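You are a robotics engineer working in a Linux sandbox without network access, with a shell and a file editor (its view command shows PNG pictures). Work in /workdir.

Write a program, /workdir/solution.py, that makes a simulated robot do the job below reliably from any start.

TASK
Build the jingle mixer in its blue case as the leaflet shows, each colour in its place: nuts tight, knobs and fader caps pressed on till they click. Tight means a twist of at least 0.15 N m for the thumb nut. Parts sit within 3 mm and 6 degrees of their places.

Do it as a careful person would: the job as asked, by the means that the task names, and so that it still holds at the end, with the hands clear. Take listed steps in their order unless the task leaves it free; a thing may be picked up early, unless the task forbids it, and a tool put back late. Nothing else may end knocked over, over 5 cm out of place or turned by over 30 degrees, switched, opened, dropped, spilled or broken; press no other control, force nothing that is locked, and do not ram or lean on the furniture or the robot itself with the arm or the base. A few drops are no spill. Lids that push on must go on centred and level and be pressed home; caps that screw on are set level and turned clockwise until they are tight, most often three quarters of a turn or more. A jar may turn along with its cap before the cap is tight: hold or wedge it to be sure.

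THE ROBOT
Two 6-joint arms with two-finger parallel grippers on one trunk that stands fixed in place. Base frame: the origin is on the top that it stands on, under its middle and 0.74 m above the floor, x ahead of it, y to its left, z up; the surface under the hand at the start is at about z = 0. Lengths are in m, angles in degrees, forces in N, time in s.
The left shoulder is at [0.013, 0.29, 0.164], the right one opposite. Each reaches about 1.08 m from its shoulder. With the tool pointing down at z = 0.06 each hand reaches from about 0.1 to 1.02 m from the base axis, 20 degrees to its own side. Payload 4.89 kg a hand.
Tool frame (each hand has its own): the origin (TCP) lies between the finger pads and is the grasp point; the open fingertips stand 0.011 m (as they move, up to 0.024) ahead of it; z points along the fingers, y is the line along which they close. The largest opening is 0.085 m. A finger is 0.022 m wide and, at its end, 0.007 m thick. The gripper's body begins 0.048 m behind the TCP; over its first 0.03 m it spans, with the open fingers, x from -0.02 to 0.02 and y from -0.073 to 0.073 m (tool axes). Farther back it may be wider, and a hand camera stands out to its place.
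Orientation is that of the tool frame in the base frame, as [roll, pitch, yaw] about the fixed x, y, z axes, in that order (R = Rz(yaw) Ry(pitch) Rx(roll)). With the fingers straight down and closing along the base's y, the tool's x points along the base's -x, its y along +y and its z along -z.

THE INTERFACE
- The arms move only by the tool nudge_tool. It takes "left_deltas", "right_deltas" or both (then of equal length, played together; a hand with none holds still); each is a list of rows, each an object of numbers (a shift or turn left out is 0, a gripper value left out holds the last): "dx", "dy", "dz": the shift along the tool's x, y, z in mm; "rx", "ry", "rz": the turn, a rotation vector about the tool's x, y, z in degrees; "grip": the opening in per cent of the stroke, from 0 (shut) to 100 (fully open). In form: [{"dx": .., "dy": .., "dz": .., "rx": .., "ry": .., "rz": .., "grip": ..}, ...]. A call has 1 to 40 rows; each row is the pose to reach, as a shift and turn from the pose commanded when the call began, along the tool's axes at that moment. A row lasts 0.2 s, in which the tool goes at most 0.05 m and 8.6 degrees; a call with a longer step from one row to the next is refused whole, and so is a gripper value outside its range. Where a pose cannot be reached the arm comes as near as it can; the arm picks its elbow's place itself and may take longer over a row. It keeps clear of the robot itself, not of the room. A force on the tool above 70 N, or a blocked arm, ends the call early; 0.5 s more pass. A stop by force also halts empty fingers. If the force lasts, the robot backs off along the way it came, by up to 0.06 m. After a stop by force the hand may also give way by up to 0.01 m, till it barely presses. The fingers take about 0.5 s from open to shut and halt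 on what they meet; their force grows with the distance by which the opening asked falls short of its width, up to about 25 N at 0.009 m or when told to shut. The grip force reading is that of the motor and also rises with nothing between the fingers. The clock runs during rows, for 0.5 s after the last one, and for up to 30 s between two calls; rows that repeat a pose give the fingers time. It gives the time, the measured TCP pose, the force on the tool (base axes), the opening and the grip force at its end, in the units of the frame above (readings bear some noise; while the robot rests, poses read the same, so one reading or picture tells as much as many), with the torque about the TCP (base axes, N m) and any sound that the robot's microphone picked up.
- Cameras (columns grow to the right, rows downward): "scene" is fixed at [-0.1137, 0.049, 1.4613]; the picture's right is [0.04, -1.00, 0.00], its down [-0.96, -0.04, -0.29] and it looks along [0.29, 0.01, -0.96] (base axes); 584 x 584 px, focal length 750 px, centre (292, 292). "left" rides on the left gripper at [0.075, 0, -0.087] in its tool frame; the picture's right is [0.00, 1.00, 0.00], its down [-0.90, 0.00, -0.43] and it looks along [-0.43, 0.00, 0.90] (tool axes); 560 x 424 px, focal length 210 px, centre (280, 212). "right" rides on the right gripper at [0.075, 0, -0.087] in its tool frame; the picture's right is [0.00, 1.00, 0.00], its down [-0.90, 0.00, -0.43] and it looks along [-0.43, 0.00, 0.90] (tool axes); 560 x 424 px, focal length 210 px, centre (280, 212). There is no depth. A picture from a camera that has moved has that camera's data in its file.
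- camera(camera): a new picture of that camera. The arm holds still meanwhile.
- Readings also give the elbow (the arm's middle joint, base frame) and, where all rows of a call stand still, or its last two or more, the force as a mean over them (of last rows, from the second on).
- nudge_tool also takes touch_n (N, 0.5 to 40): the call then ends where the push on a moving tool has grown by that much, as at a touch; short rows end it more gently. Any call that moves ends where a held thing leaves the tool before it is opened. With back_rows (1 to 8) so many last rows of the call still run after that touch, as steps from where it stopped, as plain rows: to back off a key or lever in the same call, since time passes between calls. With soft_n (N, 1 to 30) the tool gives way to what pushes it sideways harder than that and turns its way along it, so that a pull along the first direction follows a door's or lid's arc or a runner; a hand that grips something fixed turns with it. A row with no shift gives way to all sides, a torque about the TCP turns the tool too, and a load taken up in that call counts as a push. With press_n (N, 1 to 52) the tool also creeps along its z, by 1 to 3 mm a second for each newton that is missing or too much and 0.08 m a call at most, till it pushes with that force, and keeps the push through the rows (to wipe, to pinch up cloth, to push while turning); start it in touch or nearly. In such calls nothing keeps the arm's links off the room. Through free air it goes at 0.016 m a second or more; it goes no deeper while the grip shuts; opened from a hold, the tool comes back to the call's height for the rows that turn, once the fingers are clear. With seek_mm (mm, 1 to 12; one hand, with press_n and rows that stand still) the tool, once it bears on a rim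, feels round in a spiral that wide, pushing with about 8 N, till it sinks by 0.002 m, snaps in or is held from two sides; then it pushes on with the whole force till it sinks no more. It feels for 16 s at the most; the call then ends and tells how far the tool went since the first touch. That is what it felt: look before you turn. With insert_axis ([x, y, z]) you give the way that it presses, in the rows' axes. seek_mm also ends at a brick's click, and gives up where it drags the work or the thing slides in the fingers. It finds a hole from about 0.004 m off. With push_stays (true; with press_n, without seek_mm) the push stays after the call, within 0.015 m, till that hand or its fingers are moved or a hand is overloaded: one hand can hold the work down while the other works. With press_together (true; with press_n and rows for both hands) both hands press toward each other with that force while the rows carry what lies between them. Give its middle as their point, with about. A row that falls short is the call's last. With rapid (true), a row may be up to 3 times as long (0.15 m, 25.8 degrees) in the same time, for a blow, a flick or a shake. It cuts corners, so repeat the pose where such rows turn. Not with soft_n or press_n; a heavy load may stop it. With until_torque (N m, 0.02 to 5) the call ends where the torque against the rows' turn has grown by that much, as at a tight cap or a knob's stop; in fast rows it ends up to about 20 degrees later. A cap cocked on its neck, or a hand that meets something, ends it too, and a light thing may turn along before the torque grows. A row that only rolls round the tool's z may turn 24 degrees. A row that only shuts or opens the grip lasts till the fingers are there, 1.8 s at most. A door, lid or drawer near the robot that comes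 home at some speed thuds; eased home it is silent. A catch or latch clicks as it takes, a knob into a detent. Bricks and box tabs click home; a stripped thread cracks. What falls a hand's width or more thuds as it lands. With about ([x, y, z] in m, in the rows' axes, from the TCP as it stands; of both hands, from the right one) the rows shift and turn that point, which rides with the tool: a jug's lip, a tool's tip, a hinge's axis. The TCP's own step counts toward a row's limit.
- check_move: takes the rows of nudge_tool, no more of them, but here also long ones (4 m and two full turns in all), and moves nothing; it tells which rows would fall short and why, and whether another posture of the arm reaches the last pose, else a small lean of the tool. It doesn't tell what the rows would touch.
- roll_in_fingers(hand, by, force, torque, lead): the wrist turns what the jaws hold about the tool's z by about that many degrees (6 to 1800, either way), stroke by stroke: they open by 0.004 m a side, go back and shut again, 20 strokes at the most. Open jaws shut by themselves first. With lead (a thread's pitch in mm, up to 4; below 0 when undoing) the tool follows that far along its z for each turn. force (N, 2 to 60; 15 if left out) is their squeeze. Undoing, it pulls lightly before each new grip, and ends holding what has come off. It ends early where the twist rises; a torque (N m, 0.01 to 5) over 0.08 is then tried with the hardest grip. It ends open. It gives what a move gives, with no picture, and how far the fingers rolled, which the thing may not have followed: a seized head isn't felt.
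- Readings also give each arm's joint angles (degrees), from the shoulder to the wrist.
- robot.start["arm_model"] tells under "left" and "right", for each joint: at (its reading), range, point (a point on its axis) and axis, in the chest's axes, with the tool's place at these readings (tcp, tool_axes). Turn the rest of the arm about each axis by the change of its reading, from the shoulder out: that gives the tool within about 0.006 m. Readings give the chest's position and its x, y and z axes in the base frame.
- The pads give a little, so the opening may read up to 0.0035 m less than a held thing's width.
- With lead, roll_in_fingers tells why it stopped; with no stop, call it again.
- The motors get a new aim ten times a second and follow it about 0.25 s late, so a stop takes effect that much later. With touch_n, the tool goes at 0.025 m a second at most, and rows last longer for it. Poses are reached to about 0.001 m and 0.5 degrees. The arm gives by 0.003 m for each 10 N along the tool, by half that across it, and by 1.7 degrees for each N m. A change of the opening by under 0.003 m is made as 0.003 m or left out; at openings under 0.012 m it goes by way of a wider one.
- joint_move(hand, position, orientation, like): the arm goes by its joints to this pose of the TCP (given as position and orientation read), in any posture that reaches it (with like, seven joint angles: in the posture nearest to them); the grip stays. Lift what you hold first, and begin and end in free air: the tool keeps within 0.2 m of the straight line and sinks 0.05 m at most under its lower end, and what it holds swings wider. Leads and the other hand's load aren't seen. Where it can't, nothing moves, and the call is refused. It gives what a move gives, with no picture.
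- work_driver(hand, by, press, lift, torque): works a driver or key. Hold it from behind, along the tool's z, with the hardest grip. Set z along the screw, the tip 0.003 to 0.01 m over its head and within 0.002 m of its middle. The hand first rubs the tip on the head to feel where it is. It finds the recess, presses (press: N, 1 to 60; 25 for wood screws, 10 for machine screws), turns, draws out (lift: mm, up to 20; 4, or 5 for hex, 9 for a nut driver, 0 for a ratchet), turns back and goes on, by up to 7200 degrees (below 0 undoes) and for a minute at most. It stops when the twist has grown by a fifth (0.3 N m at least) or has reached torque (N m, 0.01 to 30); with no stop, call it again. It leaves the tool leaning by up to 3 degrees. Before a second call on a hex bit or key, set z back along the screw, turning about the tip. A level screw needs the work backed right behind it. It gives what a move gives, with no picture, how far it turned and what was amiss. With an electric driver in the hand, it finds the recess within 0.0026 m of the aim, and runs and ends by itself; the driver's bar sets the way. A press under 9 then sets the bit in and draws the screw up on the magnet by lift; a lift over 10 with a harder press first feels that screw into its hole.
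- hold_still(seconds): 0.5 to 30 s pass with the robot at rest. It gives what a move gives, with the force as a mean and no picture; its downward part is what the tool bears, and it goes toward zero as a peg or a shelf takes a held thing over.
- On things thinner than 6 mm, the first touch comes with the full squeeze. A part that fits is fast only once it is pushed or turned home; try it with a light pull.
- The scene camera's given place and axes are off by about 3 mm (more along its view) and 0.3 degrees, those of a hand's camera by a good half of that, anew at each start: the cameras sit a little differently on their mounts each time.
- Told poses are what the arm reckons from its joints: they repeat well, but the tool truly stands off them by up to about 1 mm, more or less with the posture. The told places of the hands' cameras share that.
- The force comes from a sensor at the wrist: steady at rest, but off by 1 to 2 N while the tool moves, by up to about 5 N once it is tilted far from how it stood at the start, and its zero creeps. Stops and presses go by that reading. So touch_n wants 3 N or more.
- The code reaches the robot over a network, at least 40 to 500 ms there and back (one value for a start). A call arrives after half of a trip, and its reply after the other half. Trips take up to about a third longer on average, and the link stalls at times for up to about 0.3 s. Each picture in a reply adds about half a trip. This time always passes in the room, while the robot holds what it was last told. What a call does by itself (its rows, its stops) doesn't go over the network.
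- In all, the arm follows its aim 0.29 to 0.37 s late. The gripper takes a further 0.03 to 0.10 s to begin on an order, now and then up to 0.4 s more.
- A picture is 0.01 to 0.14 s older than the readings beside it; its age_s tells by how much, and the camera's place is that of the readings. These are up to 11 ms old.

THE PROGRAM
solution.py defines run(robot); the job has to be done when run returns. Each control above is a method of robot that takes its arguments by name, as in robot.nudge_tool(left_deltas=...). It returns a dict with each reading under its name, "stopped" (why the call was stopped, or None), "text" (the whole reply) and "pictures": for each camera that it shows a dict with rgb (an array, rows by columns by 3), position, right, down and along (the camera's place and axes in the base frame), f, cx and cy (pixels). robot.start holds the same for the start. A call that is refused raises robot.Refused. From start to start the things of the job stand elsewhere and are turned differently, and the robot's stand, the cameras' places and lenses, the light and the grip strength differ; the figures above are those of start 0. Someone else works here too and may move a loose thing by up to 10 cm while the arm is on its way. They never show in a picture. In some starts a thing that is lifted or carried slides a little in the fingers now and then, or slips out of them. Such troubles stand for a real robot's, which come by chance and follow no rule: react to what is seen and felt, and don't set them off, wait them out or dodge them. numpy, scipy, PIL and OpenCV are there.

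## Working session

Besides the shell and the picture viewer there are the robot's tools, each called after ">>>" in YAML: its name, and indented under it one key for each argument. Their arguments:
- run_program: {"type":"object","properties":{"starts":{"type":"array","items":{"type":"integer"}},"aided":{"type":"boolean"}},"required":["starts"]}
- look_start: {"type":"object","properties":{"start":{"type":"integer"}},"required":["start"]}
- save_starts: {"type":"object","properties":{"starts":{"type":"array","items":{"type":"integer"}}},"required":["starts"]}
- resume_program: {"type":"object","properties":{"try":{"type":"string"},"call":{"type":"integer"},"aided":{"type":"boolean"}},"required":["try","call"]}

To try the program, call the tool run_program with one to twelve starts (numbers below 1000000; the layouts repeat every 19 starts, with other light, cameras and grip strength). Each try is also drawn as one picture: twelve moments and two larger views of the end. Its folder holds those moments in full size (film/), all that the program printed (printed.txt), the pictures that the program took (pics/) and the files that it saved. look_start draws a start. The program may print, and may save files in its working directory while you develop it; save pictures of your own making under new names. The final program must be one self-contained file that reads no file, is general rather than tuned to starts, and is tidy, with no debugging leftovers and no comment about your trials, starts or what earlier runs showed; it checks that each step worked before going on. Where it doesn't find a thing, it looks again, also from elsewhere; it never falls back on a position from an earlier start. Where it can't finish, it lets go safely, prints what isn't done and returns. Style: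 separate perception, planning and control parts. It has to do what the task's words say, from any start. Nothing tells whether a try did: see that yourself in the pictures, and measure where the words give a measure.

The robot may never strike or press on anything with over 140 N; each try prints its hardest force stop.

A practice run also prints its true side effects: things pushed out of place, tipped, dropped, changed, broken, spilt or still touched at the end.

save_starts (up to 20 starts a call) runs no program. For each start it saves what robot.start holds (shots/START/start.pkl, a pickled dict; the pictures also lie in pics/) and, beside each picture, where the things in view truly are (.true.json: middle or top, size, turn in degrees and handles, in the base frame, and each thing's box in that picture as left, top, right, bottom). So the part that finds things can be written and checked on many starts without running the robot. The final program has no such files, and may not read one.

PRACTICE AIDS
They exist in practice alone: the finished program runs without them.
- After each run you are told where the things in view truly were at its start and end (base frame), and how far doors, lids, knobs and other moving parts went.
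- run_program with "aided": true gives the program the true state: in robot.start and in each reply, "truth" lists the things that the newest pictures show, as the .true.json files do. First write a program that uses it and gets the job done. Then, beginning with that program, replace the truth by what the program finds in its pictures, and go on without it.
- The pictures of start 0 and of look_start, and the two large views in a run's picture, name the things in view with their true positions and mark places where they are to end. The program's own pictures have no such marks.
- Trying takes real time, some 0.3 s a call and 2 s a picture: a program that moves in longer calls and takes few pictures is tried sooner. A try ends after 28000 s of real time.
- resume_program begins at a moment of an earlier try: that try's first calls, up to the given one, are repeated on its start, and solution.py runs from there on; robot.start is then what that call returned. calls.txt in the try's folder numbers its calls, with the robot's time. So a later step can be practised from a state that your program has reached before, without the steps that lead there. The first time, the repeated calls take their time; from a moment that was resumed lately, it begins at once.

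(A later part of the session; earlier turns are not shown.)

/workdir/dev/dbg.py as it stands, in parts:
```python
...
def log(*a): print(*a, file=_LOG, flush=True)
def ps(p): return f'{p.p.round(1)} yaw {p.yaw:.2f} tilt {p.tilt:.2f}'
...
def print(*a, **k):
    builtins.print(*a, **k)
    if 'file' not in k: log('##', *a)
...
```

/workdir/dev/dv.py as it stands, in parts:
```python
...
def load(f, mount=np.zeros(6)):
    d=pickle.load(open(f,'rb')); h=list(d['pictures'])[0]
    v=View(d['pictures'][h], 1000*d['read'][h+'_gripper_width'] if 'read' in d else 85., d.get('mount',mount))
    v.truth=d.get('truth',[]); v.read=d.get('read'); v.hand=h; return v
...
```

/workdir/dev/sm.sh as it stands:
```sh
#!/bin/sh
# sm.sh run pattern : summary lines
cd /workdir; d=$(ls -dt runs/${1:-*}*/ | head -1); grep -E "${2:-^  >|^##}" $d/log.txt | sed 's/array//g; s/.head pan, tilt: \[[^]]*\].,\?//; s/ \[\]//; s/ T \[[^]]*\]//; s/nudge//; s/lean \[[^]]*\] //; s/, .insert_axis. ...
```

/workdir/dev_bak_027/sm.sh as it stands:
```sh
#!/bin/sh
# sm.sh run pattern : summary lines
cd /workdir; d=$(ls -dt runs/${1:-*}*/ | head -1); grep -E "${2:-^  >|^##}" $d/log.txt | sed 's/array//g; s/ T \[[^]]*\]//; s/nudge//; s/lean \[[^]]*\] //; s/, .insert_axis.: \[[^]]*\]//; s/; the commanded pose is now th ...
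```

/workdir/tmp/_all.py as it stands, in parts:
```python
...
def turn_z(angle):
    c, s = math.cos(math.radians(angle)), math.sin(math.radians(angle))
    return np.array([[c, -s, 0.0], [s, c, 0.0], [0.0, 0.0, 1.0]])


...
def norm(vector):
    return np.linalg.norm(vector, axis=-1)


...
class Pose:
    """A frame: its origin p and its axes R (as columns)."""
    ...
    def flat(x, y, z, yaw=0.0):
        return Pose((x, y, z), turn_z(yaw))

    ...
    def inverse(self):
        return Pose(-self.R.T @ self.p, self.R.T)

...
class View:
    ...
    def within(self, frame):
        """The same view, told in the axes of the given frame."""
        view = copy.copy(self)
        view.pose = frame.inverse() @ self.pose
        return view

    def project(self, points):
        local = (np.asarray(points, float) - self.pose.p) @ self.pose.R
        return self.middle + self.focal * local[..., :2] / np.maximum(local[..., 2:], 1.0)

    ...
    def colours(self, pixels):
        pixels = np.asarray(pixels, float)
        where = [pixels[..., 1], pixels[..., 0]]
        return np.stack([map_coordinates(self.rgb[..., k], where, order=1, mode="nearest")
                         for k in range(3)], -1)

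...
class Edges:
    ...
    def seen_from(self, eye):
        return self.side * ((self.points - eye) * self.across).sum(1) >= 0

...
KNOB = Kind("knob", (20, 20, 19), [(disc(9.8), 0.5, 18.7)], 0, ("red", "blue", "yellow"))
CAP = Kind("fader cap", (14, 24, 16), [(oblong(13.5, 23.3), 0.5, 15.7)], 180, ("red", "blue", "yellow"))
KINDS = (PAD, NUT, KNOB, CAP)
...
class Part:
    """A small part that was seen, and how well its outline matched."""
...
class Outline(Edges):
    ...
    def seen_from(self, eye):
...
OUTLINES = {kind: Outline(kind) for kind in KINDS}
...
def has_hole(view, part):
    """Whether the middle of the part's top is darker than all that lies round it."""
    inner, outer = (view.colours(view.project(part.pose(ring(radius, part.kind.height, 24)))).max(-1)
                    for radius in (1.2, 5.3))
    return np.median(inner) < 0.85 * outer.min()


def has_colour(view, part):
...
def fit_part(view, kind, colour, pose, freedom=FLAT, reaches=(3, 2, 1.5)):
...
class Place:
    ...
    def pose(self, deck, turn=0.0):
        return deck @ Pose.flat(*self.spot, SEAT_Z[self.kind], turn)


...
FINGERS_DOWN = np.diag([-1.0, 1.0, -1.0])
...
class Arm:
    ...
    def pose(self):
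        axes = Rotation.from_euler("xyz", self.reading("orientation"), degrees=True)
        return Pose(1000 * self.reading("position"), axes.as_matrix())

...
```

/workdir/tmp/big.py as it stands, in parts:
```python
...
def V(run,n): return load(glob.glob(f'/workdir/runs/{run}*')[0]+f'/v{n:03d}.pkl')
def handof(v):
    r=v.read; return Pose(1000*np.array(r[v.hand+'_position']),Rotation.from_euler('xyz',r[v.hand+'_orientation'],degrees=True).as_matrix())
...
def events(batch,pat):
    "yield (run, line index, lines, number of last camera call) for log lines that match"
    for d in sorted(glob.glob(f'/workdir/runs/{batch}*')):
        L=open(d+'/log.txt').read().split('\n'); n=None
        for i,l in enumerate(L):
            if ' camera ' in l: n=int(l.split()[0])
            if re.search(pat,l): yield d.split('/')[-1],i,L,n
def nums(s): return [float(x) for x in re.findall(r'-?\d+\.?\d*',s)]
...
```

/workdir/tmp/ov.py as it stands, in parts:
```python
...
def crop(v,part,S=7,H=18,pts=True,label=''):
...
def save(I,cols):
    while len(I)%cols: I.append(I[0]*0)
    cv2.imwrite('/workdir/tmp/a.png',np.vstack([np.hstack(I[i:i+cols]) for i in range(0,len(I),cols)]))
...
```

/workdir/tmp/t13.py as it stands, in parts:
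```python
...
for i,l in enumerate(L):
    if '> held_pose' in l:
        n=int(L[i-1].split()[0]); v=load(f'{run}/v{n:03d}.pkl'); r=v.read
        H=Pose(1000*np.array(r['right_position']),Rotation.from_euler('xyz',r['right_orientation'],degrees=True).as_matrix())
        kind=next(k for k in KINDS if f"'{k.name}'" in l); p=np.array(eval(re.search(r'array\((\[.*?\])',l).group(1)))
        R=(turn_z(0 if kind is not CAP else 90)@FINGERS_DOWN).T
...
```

View /workdir/tmp/a.png

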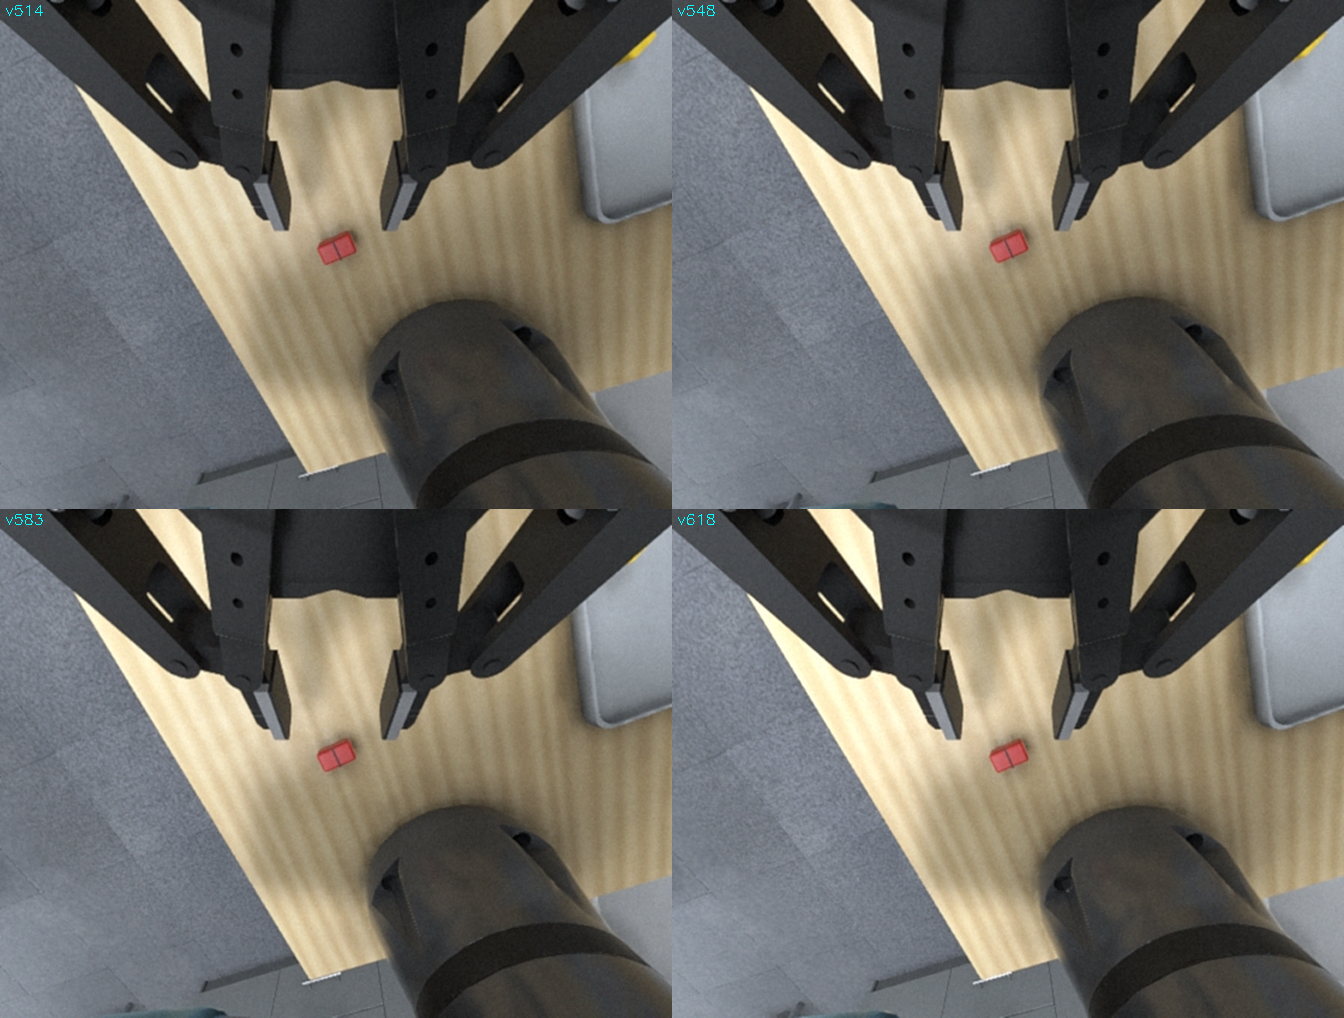

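```bash
cd /workdir; dev/sm.sh 029_start44 '.' 200 | grep -v "camera\|check every" | grep -B22 -m1 "could not get" | cut -c1-150; dev/sm.sh 029_start44 'approach.*False' 200; dev/sm.sh 029_start41 'approach.*False' 200; dev/sm.sh 029_start46 'approach.*False' 200;  cat tmp/t10.py
```

```text
443 t821/684 r [ 411.6 -305.7 73.5] yaw 15.2 F [-0.2, 0.3, 1.1] w 44.9 0.0 
 > note_parts (0, 4)
446 t824/686 r [ 311.2 -211.2 200.8] yaw -0.2 F [0.0, 0.1, 0.1] w 84.7 0.1 
 > note_parts (2, 4)
449 t827/688 r [ 410.8 -306. 72.1] yaw 15.0 F [-0.1, 0.4, 0.0] w 44.9 0.2 
 > note_parts (0, 4)
452 t830/691 r [ 311.4 -211.4 199.8] yaw 0.2 F [0.4, 0.1, -0.1] w 84.7 0.1 
 > note_parts (2, 4)
455 t834/693 r [ 410.4 -306.1 72. ] yaw 14.9 F [0.3, 0.0, -0.4] w 44.9 0.0 
 > note_parts (0, 4)
458 t837/695 r [ 311.1 -211.5 200.5] yaw 0.1 F [0.0, 0.2, -0.2] w 84.7 0.1 
 > note_parts (2, 4)
461 t840/698 r [ 410.1 -305.6 72.3] yaw 14.7 F [0.1, 0.5, -0.1] w 44.9 0.1 
 > note_parts (0, 4)
464 t843/700 r [ 310. -212.1 199. ] yaw 0.2 F [0.6, 0.2, -0.4] w 84.7 0.0 
 > note_parts (2, 4)
467 t847/703 r [ 410.1 -306. 72.1] yaw 14.8 F [-0.2, 0.3, -0.2] w 44.9 0.0 
 > note_parts (0, 4)
470 t850/706 r [ 310.2 -211.1 200.3] yaw -0.0 F [0.5, 0.4, -0.5] w 84.7 0.1 
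 > note_parts (2, 4)
473 t854/710 r [ 410.2 -305.6 72.9] yaw 14.7 F [0.0, 0.7, 0.2] w 44.9 0.0 
 > note_parts (0, 4)
## Setback: the hand could not get at a yellow knob.
 > approach ('ochre', 'thumb nut', '[ 275.7 -335.3 4. ] yaw 0.00', 1.0, False, [('thumb nut', [0.275, -0.336], -90.0, 0, [0.004, 0.018])])
 > approach ('yellow', 'knob', '[ 219.4 -339.5 4. ] yaw 0.00', 1.0, False, [('yellow knob', [0.218, -0.34], -90.0, 0, [0.004, 0.023])])
 > approach ('red', 'knob', '[ 218.1 -289.5 4. ] yaw 0.00', 1.0, False, [('red knob', [0.218, -0.29], -90.0, 0, [0.004, 0.023])])
 > approach ('red', 'fader cap', '[ 174.7 -238.7 4. ] yaw 50.04', 0.72, False,)
 > approach ('yellow', 'fader cap', '[ 85.5 -259. 0. ] yaw 143.74', 0.96, False,)
 > approach ('red', 'fader cap', '[ 207.1 -277.8 0. ] yaw 98.01', 0.88, False,)
 > approach ('yellow', 'fader cap', '[ 137.8 -270.4 0. ] yaw 99.76', 0.82, False,)
 > approach ('ochre', 'thumb nut', '[ 475.7 -125.6 4. ] yaw 0.00', 0.73, False, [('thumb nut', [0.476, -0.126], 109.0, 0, [0.004, 0.018])])
 > approach ('red', 'fader cap', '[ 161.5 -271. 0. ] yaw -2.46', 0.96, False,)
 > approach ('yellow', 'fader cap', '[ 143.3 -215.6 0. ] yaw 102.89', 0.72, False,)
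from ov import *
import collections
TT=pickle.load(open('tmp/parts.pkl','rb'))
st=pickle.load(open('shots/0/start.pkl','rb'))
RL,RR=Reach(st['arm_model']['left']),Reach(st['arm_model']['right'])
def bench(s):
    w=W[s]; b=Bench(); b.deck=Pose(*w['case']).at_height(0); b.tray=Pose(*w['tray']).at_height(0); b.leaflet=Pose(*w['leaf'])
    b.loose=[Part(KINDS[k],c,Pose.flat(*p,y)) for k,c,p,y in TT[s]]
    plan={PAD:PAD.colours,NUT:NUT.colours*4,KNOB:KNOB.colours*2,CAP:CAP.colours}
    b.places=[Place(k,c,sp) for k,S in ((PAD, FRAMES), (NUT, STUDS), (KNOB, SHAFTS), (CAP, LEVERS)) for sp,c in zip(S,plan[k])]
    return b
if __name__=='__main__':
  for s in map(int,sys.argv[1:]) if sys.argv[1:] else range(1,20):
    b=bench(s); t0=time.time(); out=[]
    pl=Planner(b,RL,[RL.base,RR.base])
    for plate,f in ((BOARD_PLATE,'L3'),(PANEL_PLATE,'L2')):
        t=tr(load(f'survey/{s}/{f}.pkl'),plate.thing.name)[0]; P=Pose.flat(1000*t['centre'][0],1000*t['centre'][1],18.5,t['yaw'])
        r=[RL.likely(P@g) and pl.plate_route(P.at_height(80),b.deck,g.inverse()) for g in plate.grips]
        out.append([x and f'{len(x[0])}/{x[1]}' or '-' for x in r])
    t1=time.time(); pr=Planner(b,RR,[RL.base,RR.base]); hand=hand_pose(b.deck.p+(40,0,150)); Y=[]
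    for place in b.places:
        b.top=BOARD if place.kind is PAD else PANEL
        part=b.stock(place.kind,place.colour)[0]
        g=next(pr.grasps(part),None)
        if not g: out.append(f'NOGRASP {part.kind.name} {part.pose.p.round()}'); b.forget(part); continue
        r=next(pr.routes(hand,g.hand.raised(42)),None); b.forget(part)
        note=''
        if not g.direct:
            note+=f'ind(p{np.degrees(np.arccos(-g.hand.R[2,2])):.0f} w{g.width} x{g.hold.p[0]:.0f})'
            rest=next(pr.rests(replace(part,pose=g.hold),g.hand),None)
            if not rest: note+='NOREST'
            else:
                r1=next(pr.routes(g.hand,rest),None); note+=f'r{r1 and len(r1)}'
                part=replace(part,pose=rest@g.hold); g=next(pr.grasps(part)); note+=str(g.direct)[0]
        turn=pr.turns(place,g.hold)[0]; hand=place.pose(b.deck,turn)@g.hold.inverse(); Y.append(round(hand_yaw(hand)))
        if place.kind is NUT: Y.append(float(round(pr.lowest_spin(hand.raised(6),33)-TIP,1)))
        r2=next(pr.routes(g.hand,hand),None); place.filled=True
        if not r or not r2 or len(r)+len(r2)>4: note+=f' route{r and len(r)},{r2 and len(r2)}'
        if note: out.append(f'{part.kind.name[-3:]}{part.pose.p[:2].round()} {note}')
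    print(s,round(t1-t0,1),round(time.time()-t1,1),*out)
    if s==1: print(Y)
```

```bash
cd /workdir/tmp; cat > t19.py <<'E'
from big import *
v=V('029_start44',444); P=Part(KNOB,'yellow',Pose.flat(411,-306,0)); q=fit_part(v,KNOB,'yellow',P.pose); print(ps(q.pose),q.quality,has_hole(v,q),has_colour(v,q))
I=[crop(v,q,6,28)]
for r,i,L,n in events('029',r'> approach'):
    l=L[i]; kind=next(k for k in KINDS if f"'{k.name}'" in l); col=l.split("'")[1]; a=nums(l)
    if a[5]<0.75 and len(I)<15:
        v=V(r,n); q=fit_part(v,kind,col,Pose.flat(*a[:4])); I.append(crop(v,q,6,28,label=f'{r[-2:]} {n} {q.quality:.2f}'))
save(I,5)
D=[]
for b in ('027','028','029'):
  for r,i,L,n in events(b,r'> held_pose'):
    l=L[i]; kind=next(k for k in KINDS if f"'{k.name}'" in l); a=nums(l); v=V(r,n); H=handof(v)
    T=[t for t in v.truth if norm(H.inverse()(1000*np.array(t['centre']))-(0,0,20))<20]
    d=None
    if T: d=H.inverse()(1000*np.array(T[0]['centre']))+(0,0,kind.height/2)-a[:3]
    D.append((r,n,KINDS.index(kind),a[:3],d))
    if T and (norm(d)>2 or T[0]['tilt']>1): print(r,n,kind.name,d.round(1),T[0]['tilt'],a[3],a[6])
pickle.dump(D,open('held.pkl','wb')); X=np.array([d for *_,d in D if d is not None]); print(len(D),np.median(X,0),X.std(0))
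E
python t19.py
```

```text
[ 410.8 -306.9    0. ] yaw 0.0 tilt 0.0 0.5526315789473685 False True
028_start26 148 pad [-2.1  1.1 -0. ] 1 -1.49 0.96
029_start42 98 pad [ 1.6 -0.1 -0.9] 3 1.6 0.71
029_start43 151 pad [-0.6  0.4  4.3] 1 3.43 0.64
029_start45 243 pad [-1.1 -0.2  2.2] 1 2.24 0.17
029_start46 399 knob [-0.7 -0.4 -1.2] 2 -0.32 0.6
029_start48 116 pad [-2.2 -0.3  0.3] 1 -1.21 0.83
029_start48 449 knob [-1.6 -0.6 -1.2] 1 -2.03 0.92
029_start48 464 knob [-1.2 -0.4 -0.8] 2 -0.9 0.58
029_start49 205 pad [-2.1 -0.5 -0.6] 0 -1.74 0.83
029_start49 222 pad [-2.  -0.3 -0.1] 0 -1.58 0.79
029_start50 135 pad [-0.   0.1 -0.5] 2 -0.28 0.83
175 [-0.49 -0.   -0.1 ] [0.76 0.41 0.55]
```

View /workdir/tmp/a.png

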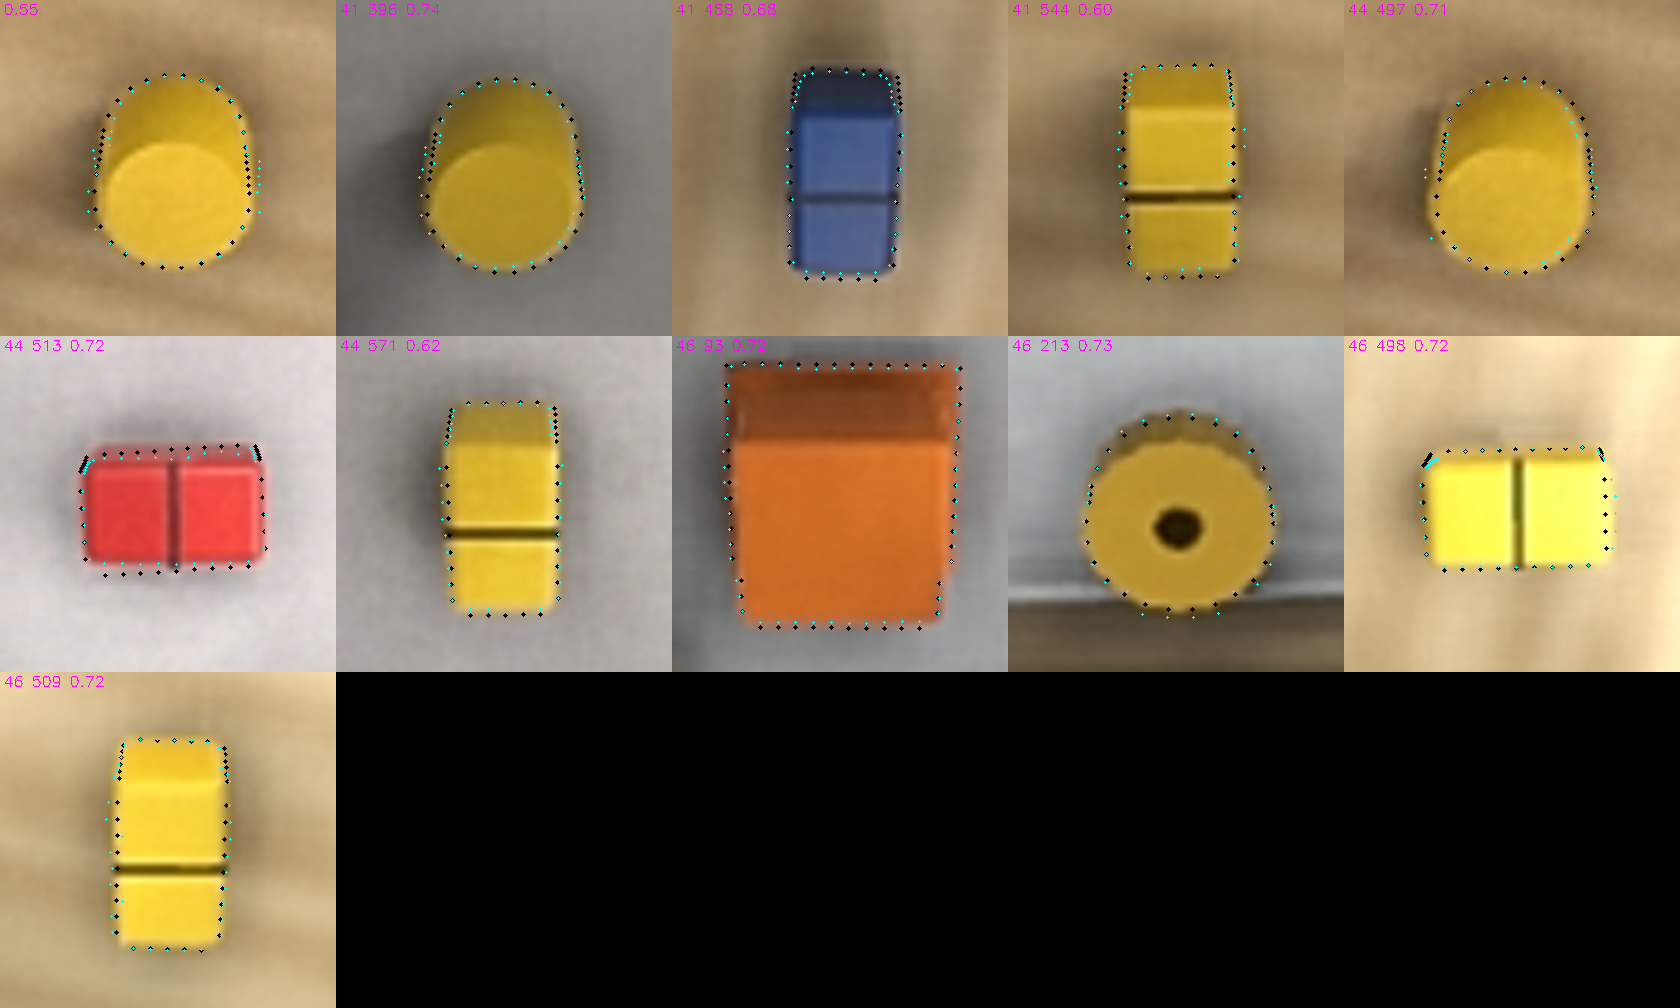

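```bash
cd /workdir/tmp; cat > t20.py <<'E'
from big import *
D=pickle.load(open('held.pkl','rb'))
def held_shift(view, part, mode):
    edges=OUTLINES[part.kind]
    seen=edges.seen_from(part.pose.inverse()(view.pose.p))
    if mode&1: seen=seen|((edges.points[:,2]>part.kind.height-1))
    crosswise=abs(edges.along@part.pose.R[1])>0.7
    points=part.pose(edges.points[seen&crosswise])
    points=points[abs(points[:,1])<part.kind.size[0]/2-2.5]
    shifts=np.arange(-8,8.01,0.2)
    c=view.colours(view.project(points+shifts[:,None,None]*(1,0,0)))
    if mode&2: c=40*np.log(c+15)
    step=norm(c[6:]-c[:-6]); score=(step/(step+(8 if mode&2 else 20))).mean(1)
    k=score.argmax(); far=abs(shifts[3:-3]-shifts[3+k])>1.8
    return shifts[3+k],score[k],score[far].max()
VV=[]
for r,n,k,p,d in D:
    v=V(r,n); kind=KINDS[k]; R=(turn_z(0 if kind is not CAP else 90)@FINGERS_DOWN).T
    VV.append((v.within(handof(v)),Part(kind,'red',Pose(p,R)),d,r,n))
for mode in range(4):
    print('mode',mode)
    for kind in KINDS:
        A=np.array([(*held_shift(w,part,mode),np.nan if d is None else d[0]+0.7*d[2]) for w,part,d,r,n in VV if part.kind is kind])
        e=A[:,0]-np.nan_to_num(A[:,3]); print(kind.name,len(A),'err',np.percentile(e,[0,10,50,90,100]),'score',np.percentile(A[:,1],[0,10,50]),'margin',np.percentile(A[:,1]-A[:,2],[0,10,50]))
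E
python t20.py
```

```text
mode 0
pad 109 err [-2.99 -0.37  0.67  1.54  2.77] score [0.55 0.67 0.81] margin [0.01 0.07 0.23]
thumb nut 23 err [-0.98 -0.46  0.44  1.44  1.56] score [0.56 0.59 0.68] margin [0.15 0.2  0.26]
knob 30 err [-0.38 -0.09  0.58  1.39  1.78] score [0.63 0.67 0.74] margin [0.19 0.26 0.33]
fader cap 13 err [-1.4  -1.08  0.    0.8   0.8 ] score [0.62 0.75 0.77] margin [0.21 0.27 0.31]
mode 1
pad 109 err [-1.79 -0.51  0.57  1.4   2.77] score [0.49 0.56 0.68] margin [0.01 0.06 0.19]
thumb nut 23 err [-0.78 -0.54  0.44  1.36  1.48] score [0.5  0.52 0.62] margin [0.06 0.09 0.18]
knob 30 err [-0.32 -0.19  0.39  1.32  1.78] score [0.49 0.5  0.55] margin [0.05 0.09 0.15]
fader cap 13 err [-1.4  -1.08 -0.2   0.76  0.8 ] score [0.57 0.68 0.71] margin [0.16 0.17 0.21]
mode 2
pad 109 err [-5.65 -0.42  0.61  1.45  2.77] score [0.42 0.72 0.84] margin [0.   0.05 0.21]
thumb nut 23 err [-0.98 -0.55  0.27  1.44  1.76] score [0.62 0.64 0.7 ] margin [0.16 0.18 0.28]
knob 30 err [-0.52 -0.27  0.41  1.21  1.78] score [0.59 0.65 0.74] margin [0.12 0.19 0.28]
fader cap 13 err [-1.4  -1.08  0.    0.8   0.8 ] score [0.64 0.66 0.74] margin [0.15 0.22 0.29]
mode 3
pad 109 err [-1.79 -0.56  0.53  1.43  2.77] score [0.4  0.6  0.71] margin [0.   0.03 0.15]
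thumb nut 23 err [-0.98 -0.54  0.44  1.44  1.56] score [0.54 0.57 0.62] margin [0.13 0.14 0.23]
knob 30 err [-0.77 -0.47  0.22  1.27  1.78] score [0.47 0.52 0.57] margin [0.06 0.09 0.12]
fader cap 13 err [-1.6  -1.08 -0.2   0.76  1.  ] score [0.6  0.62 0.68] margin [0.16 0.16 0.2 ]
```

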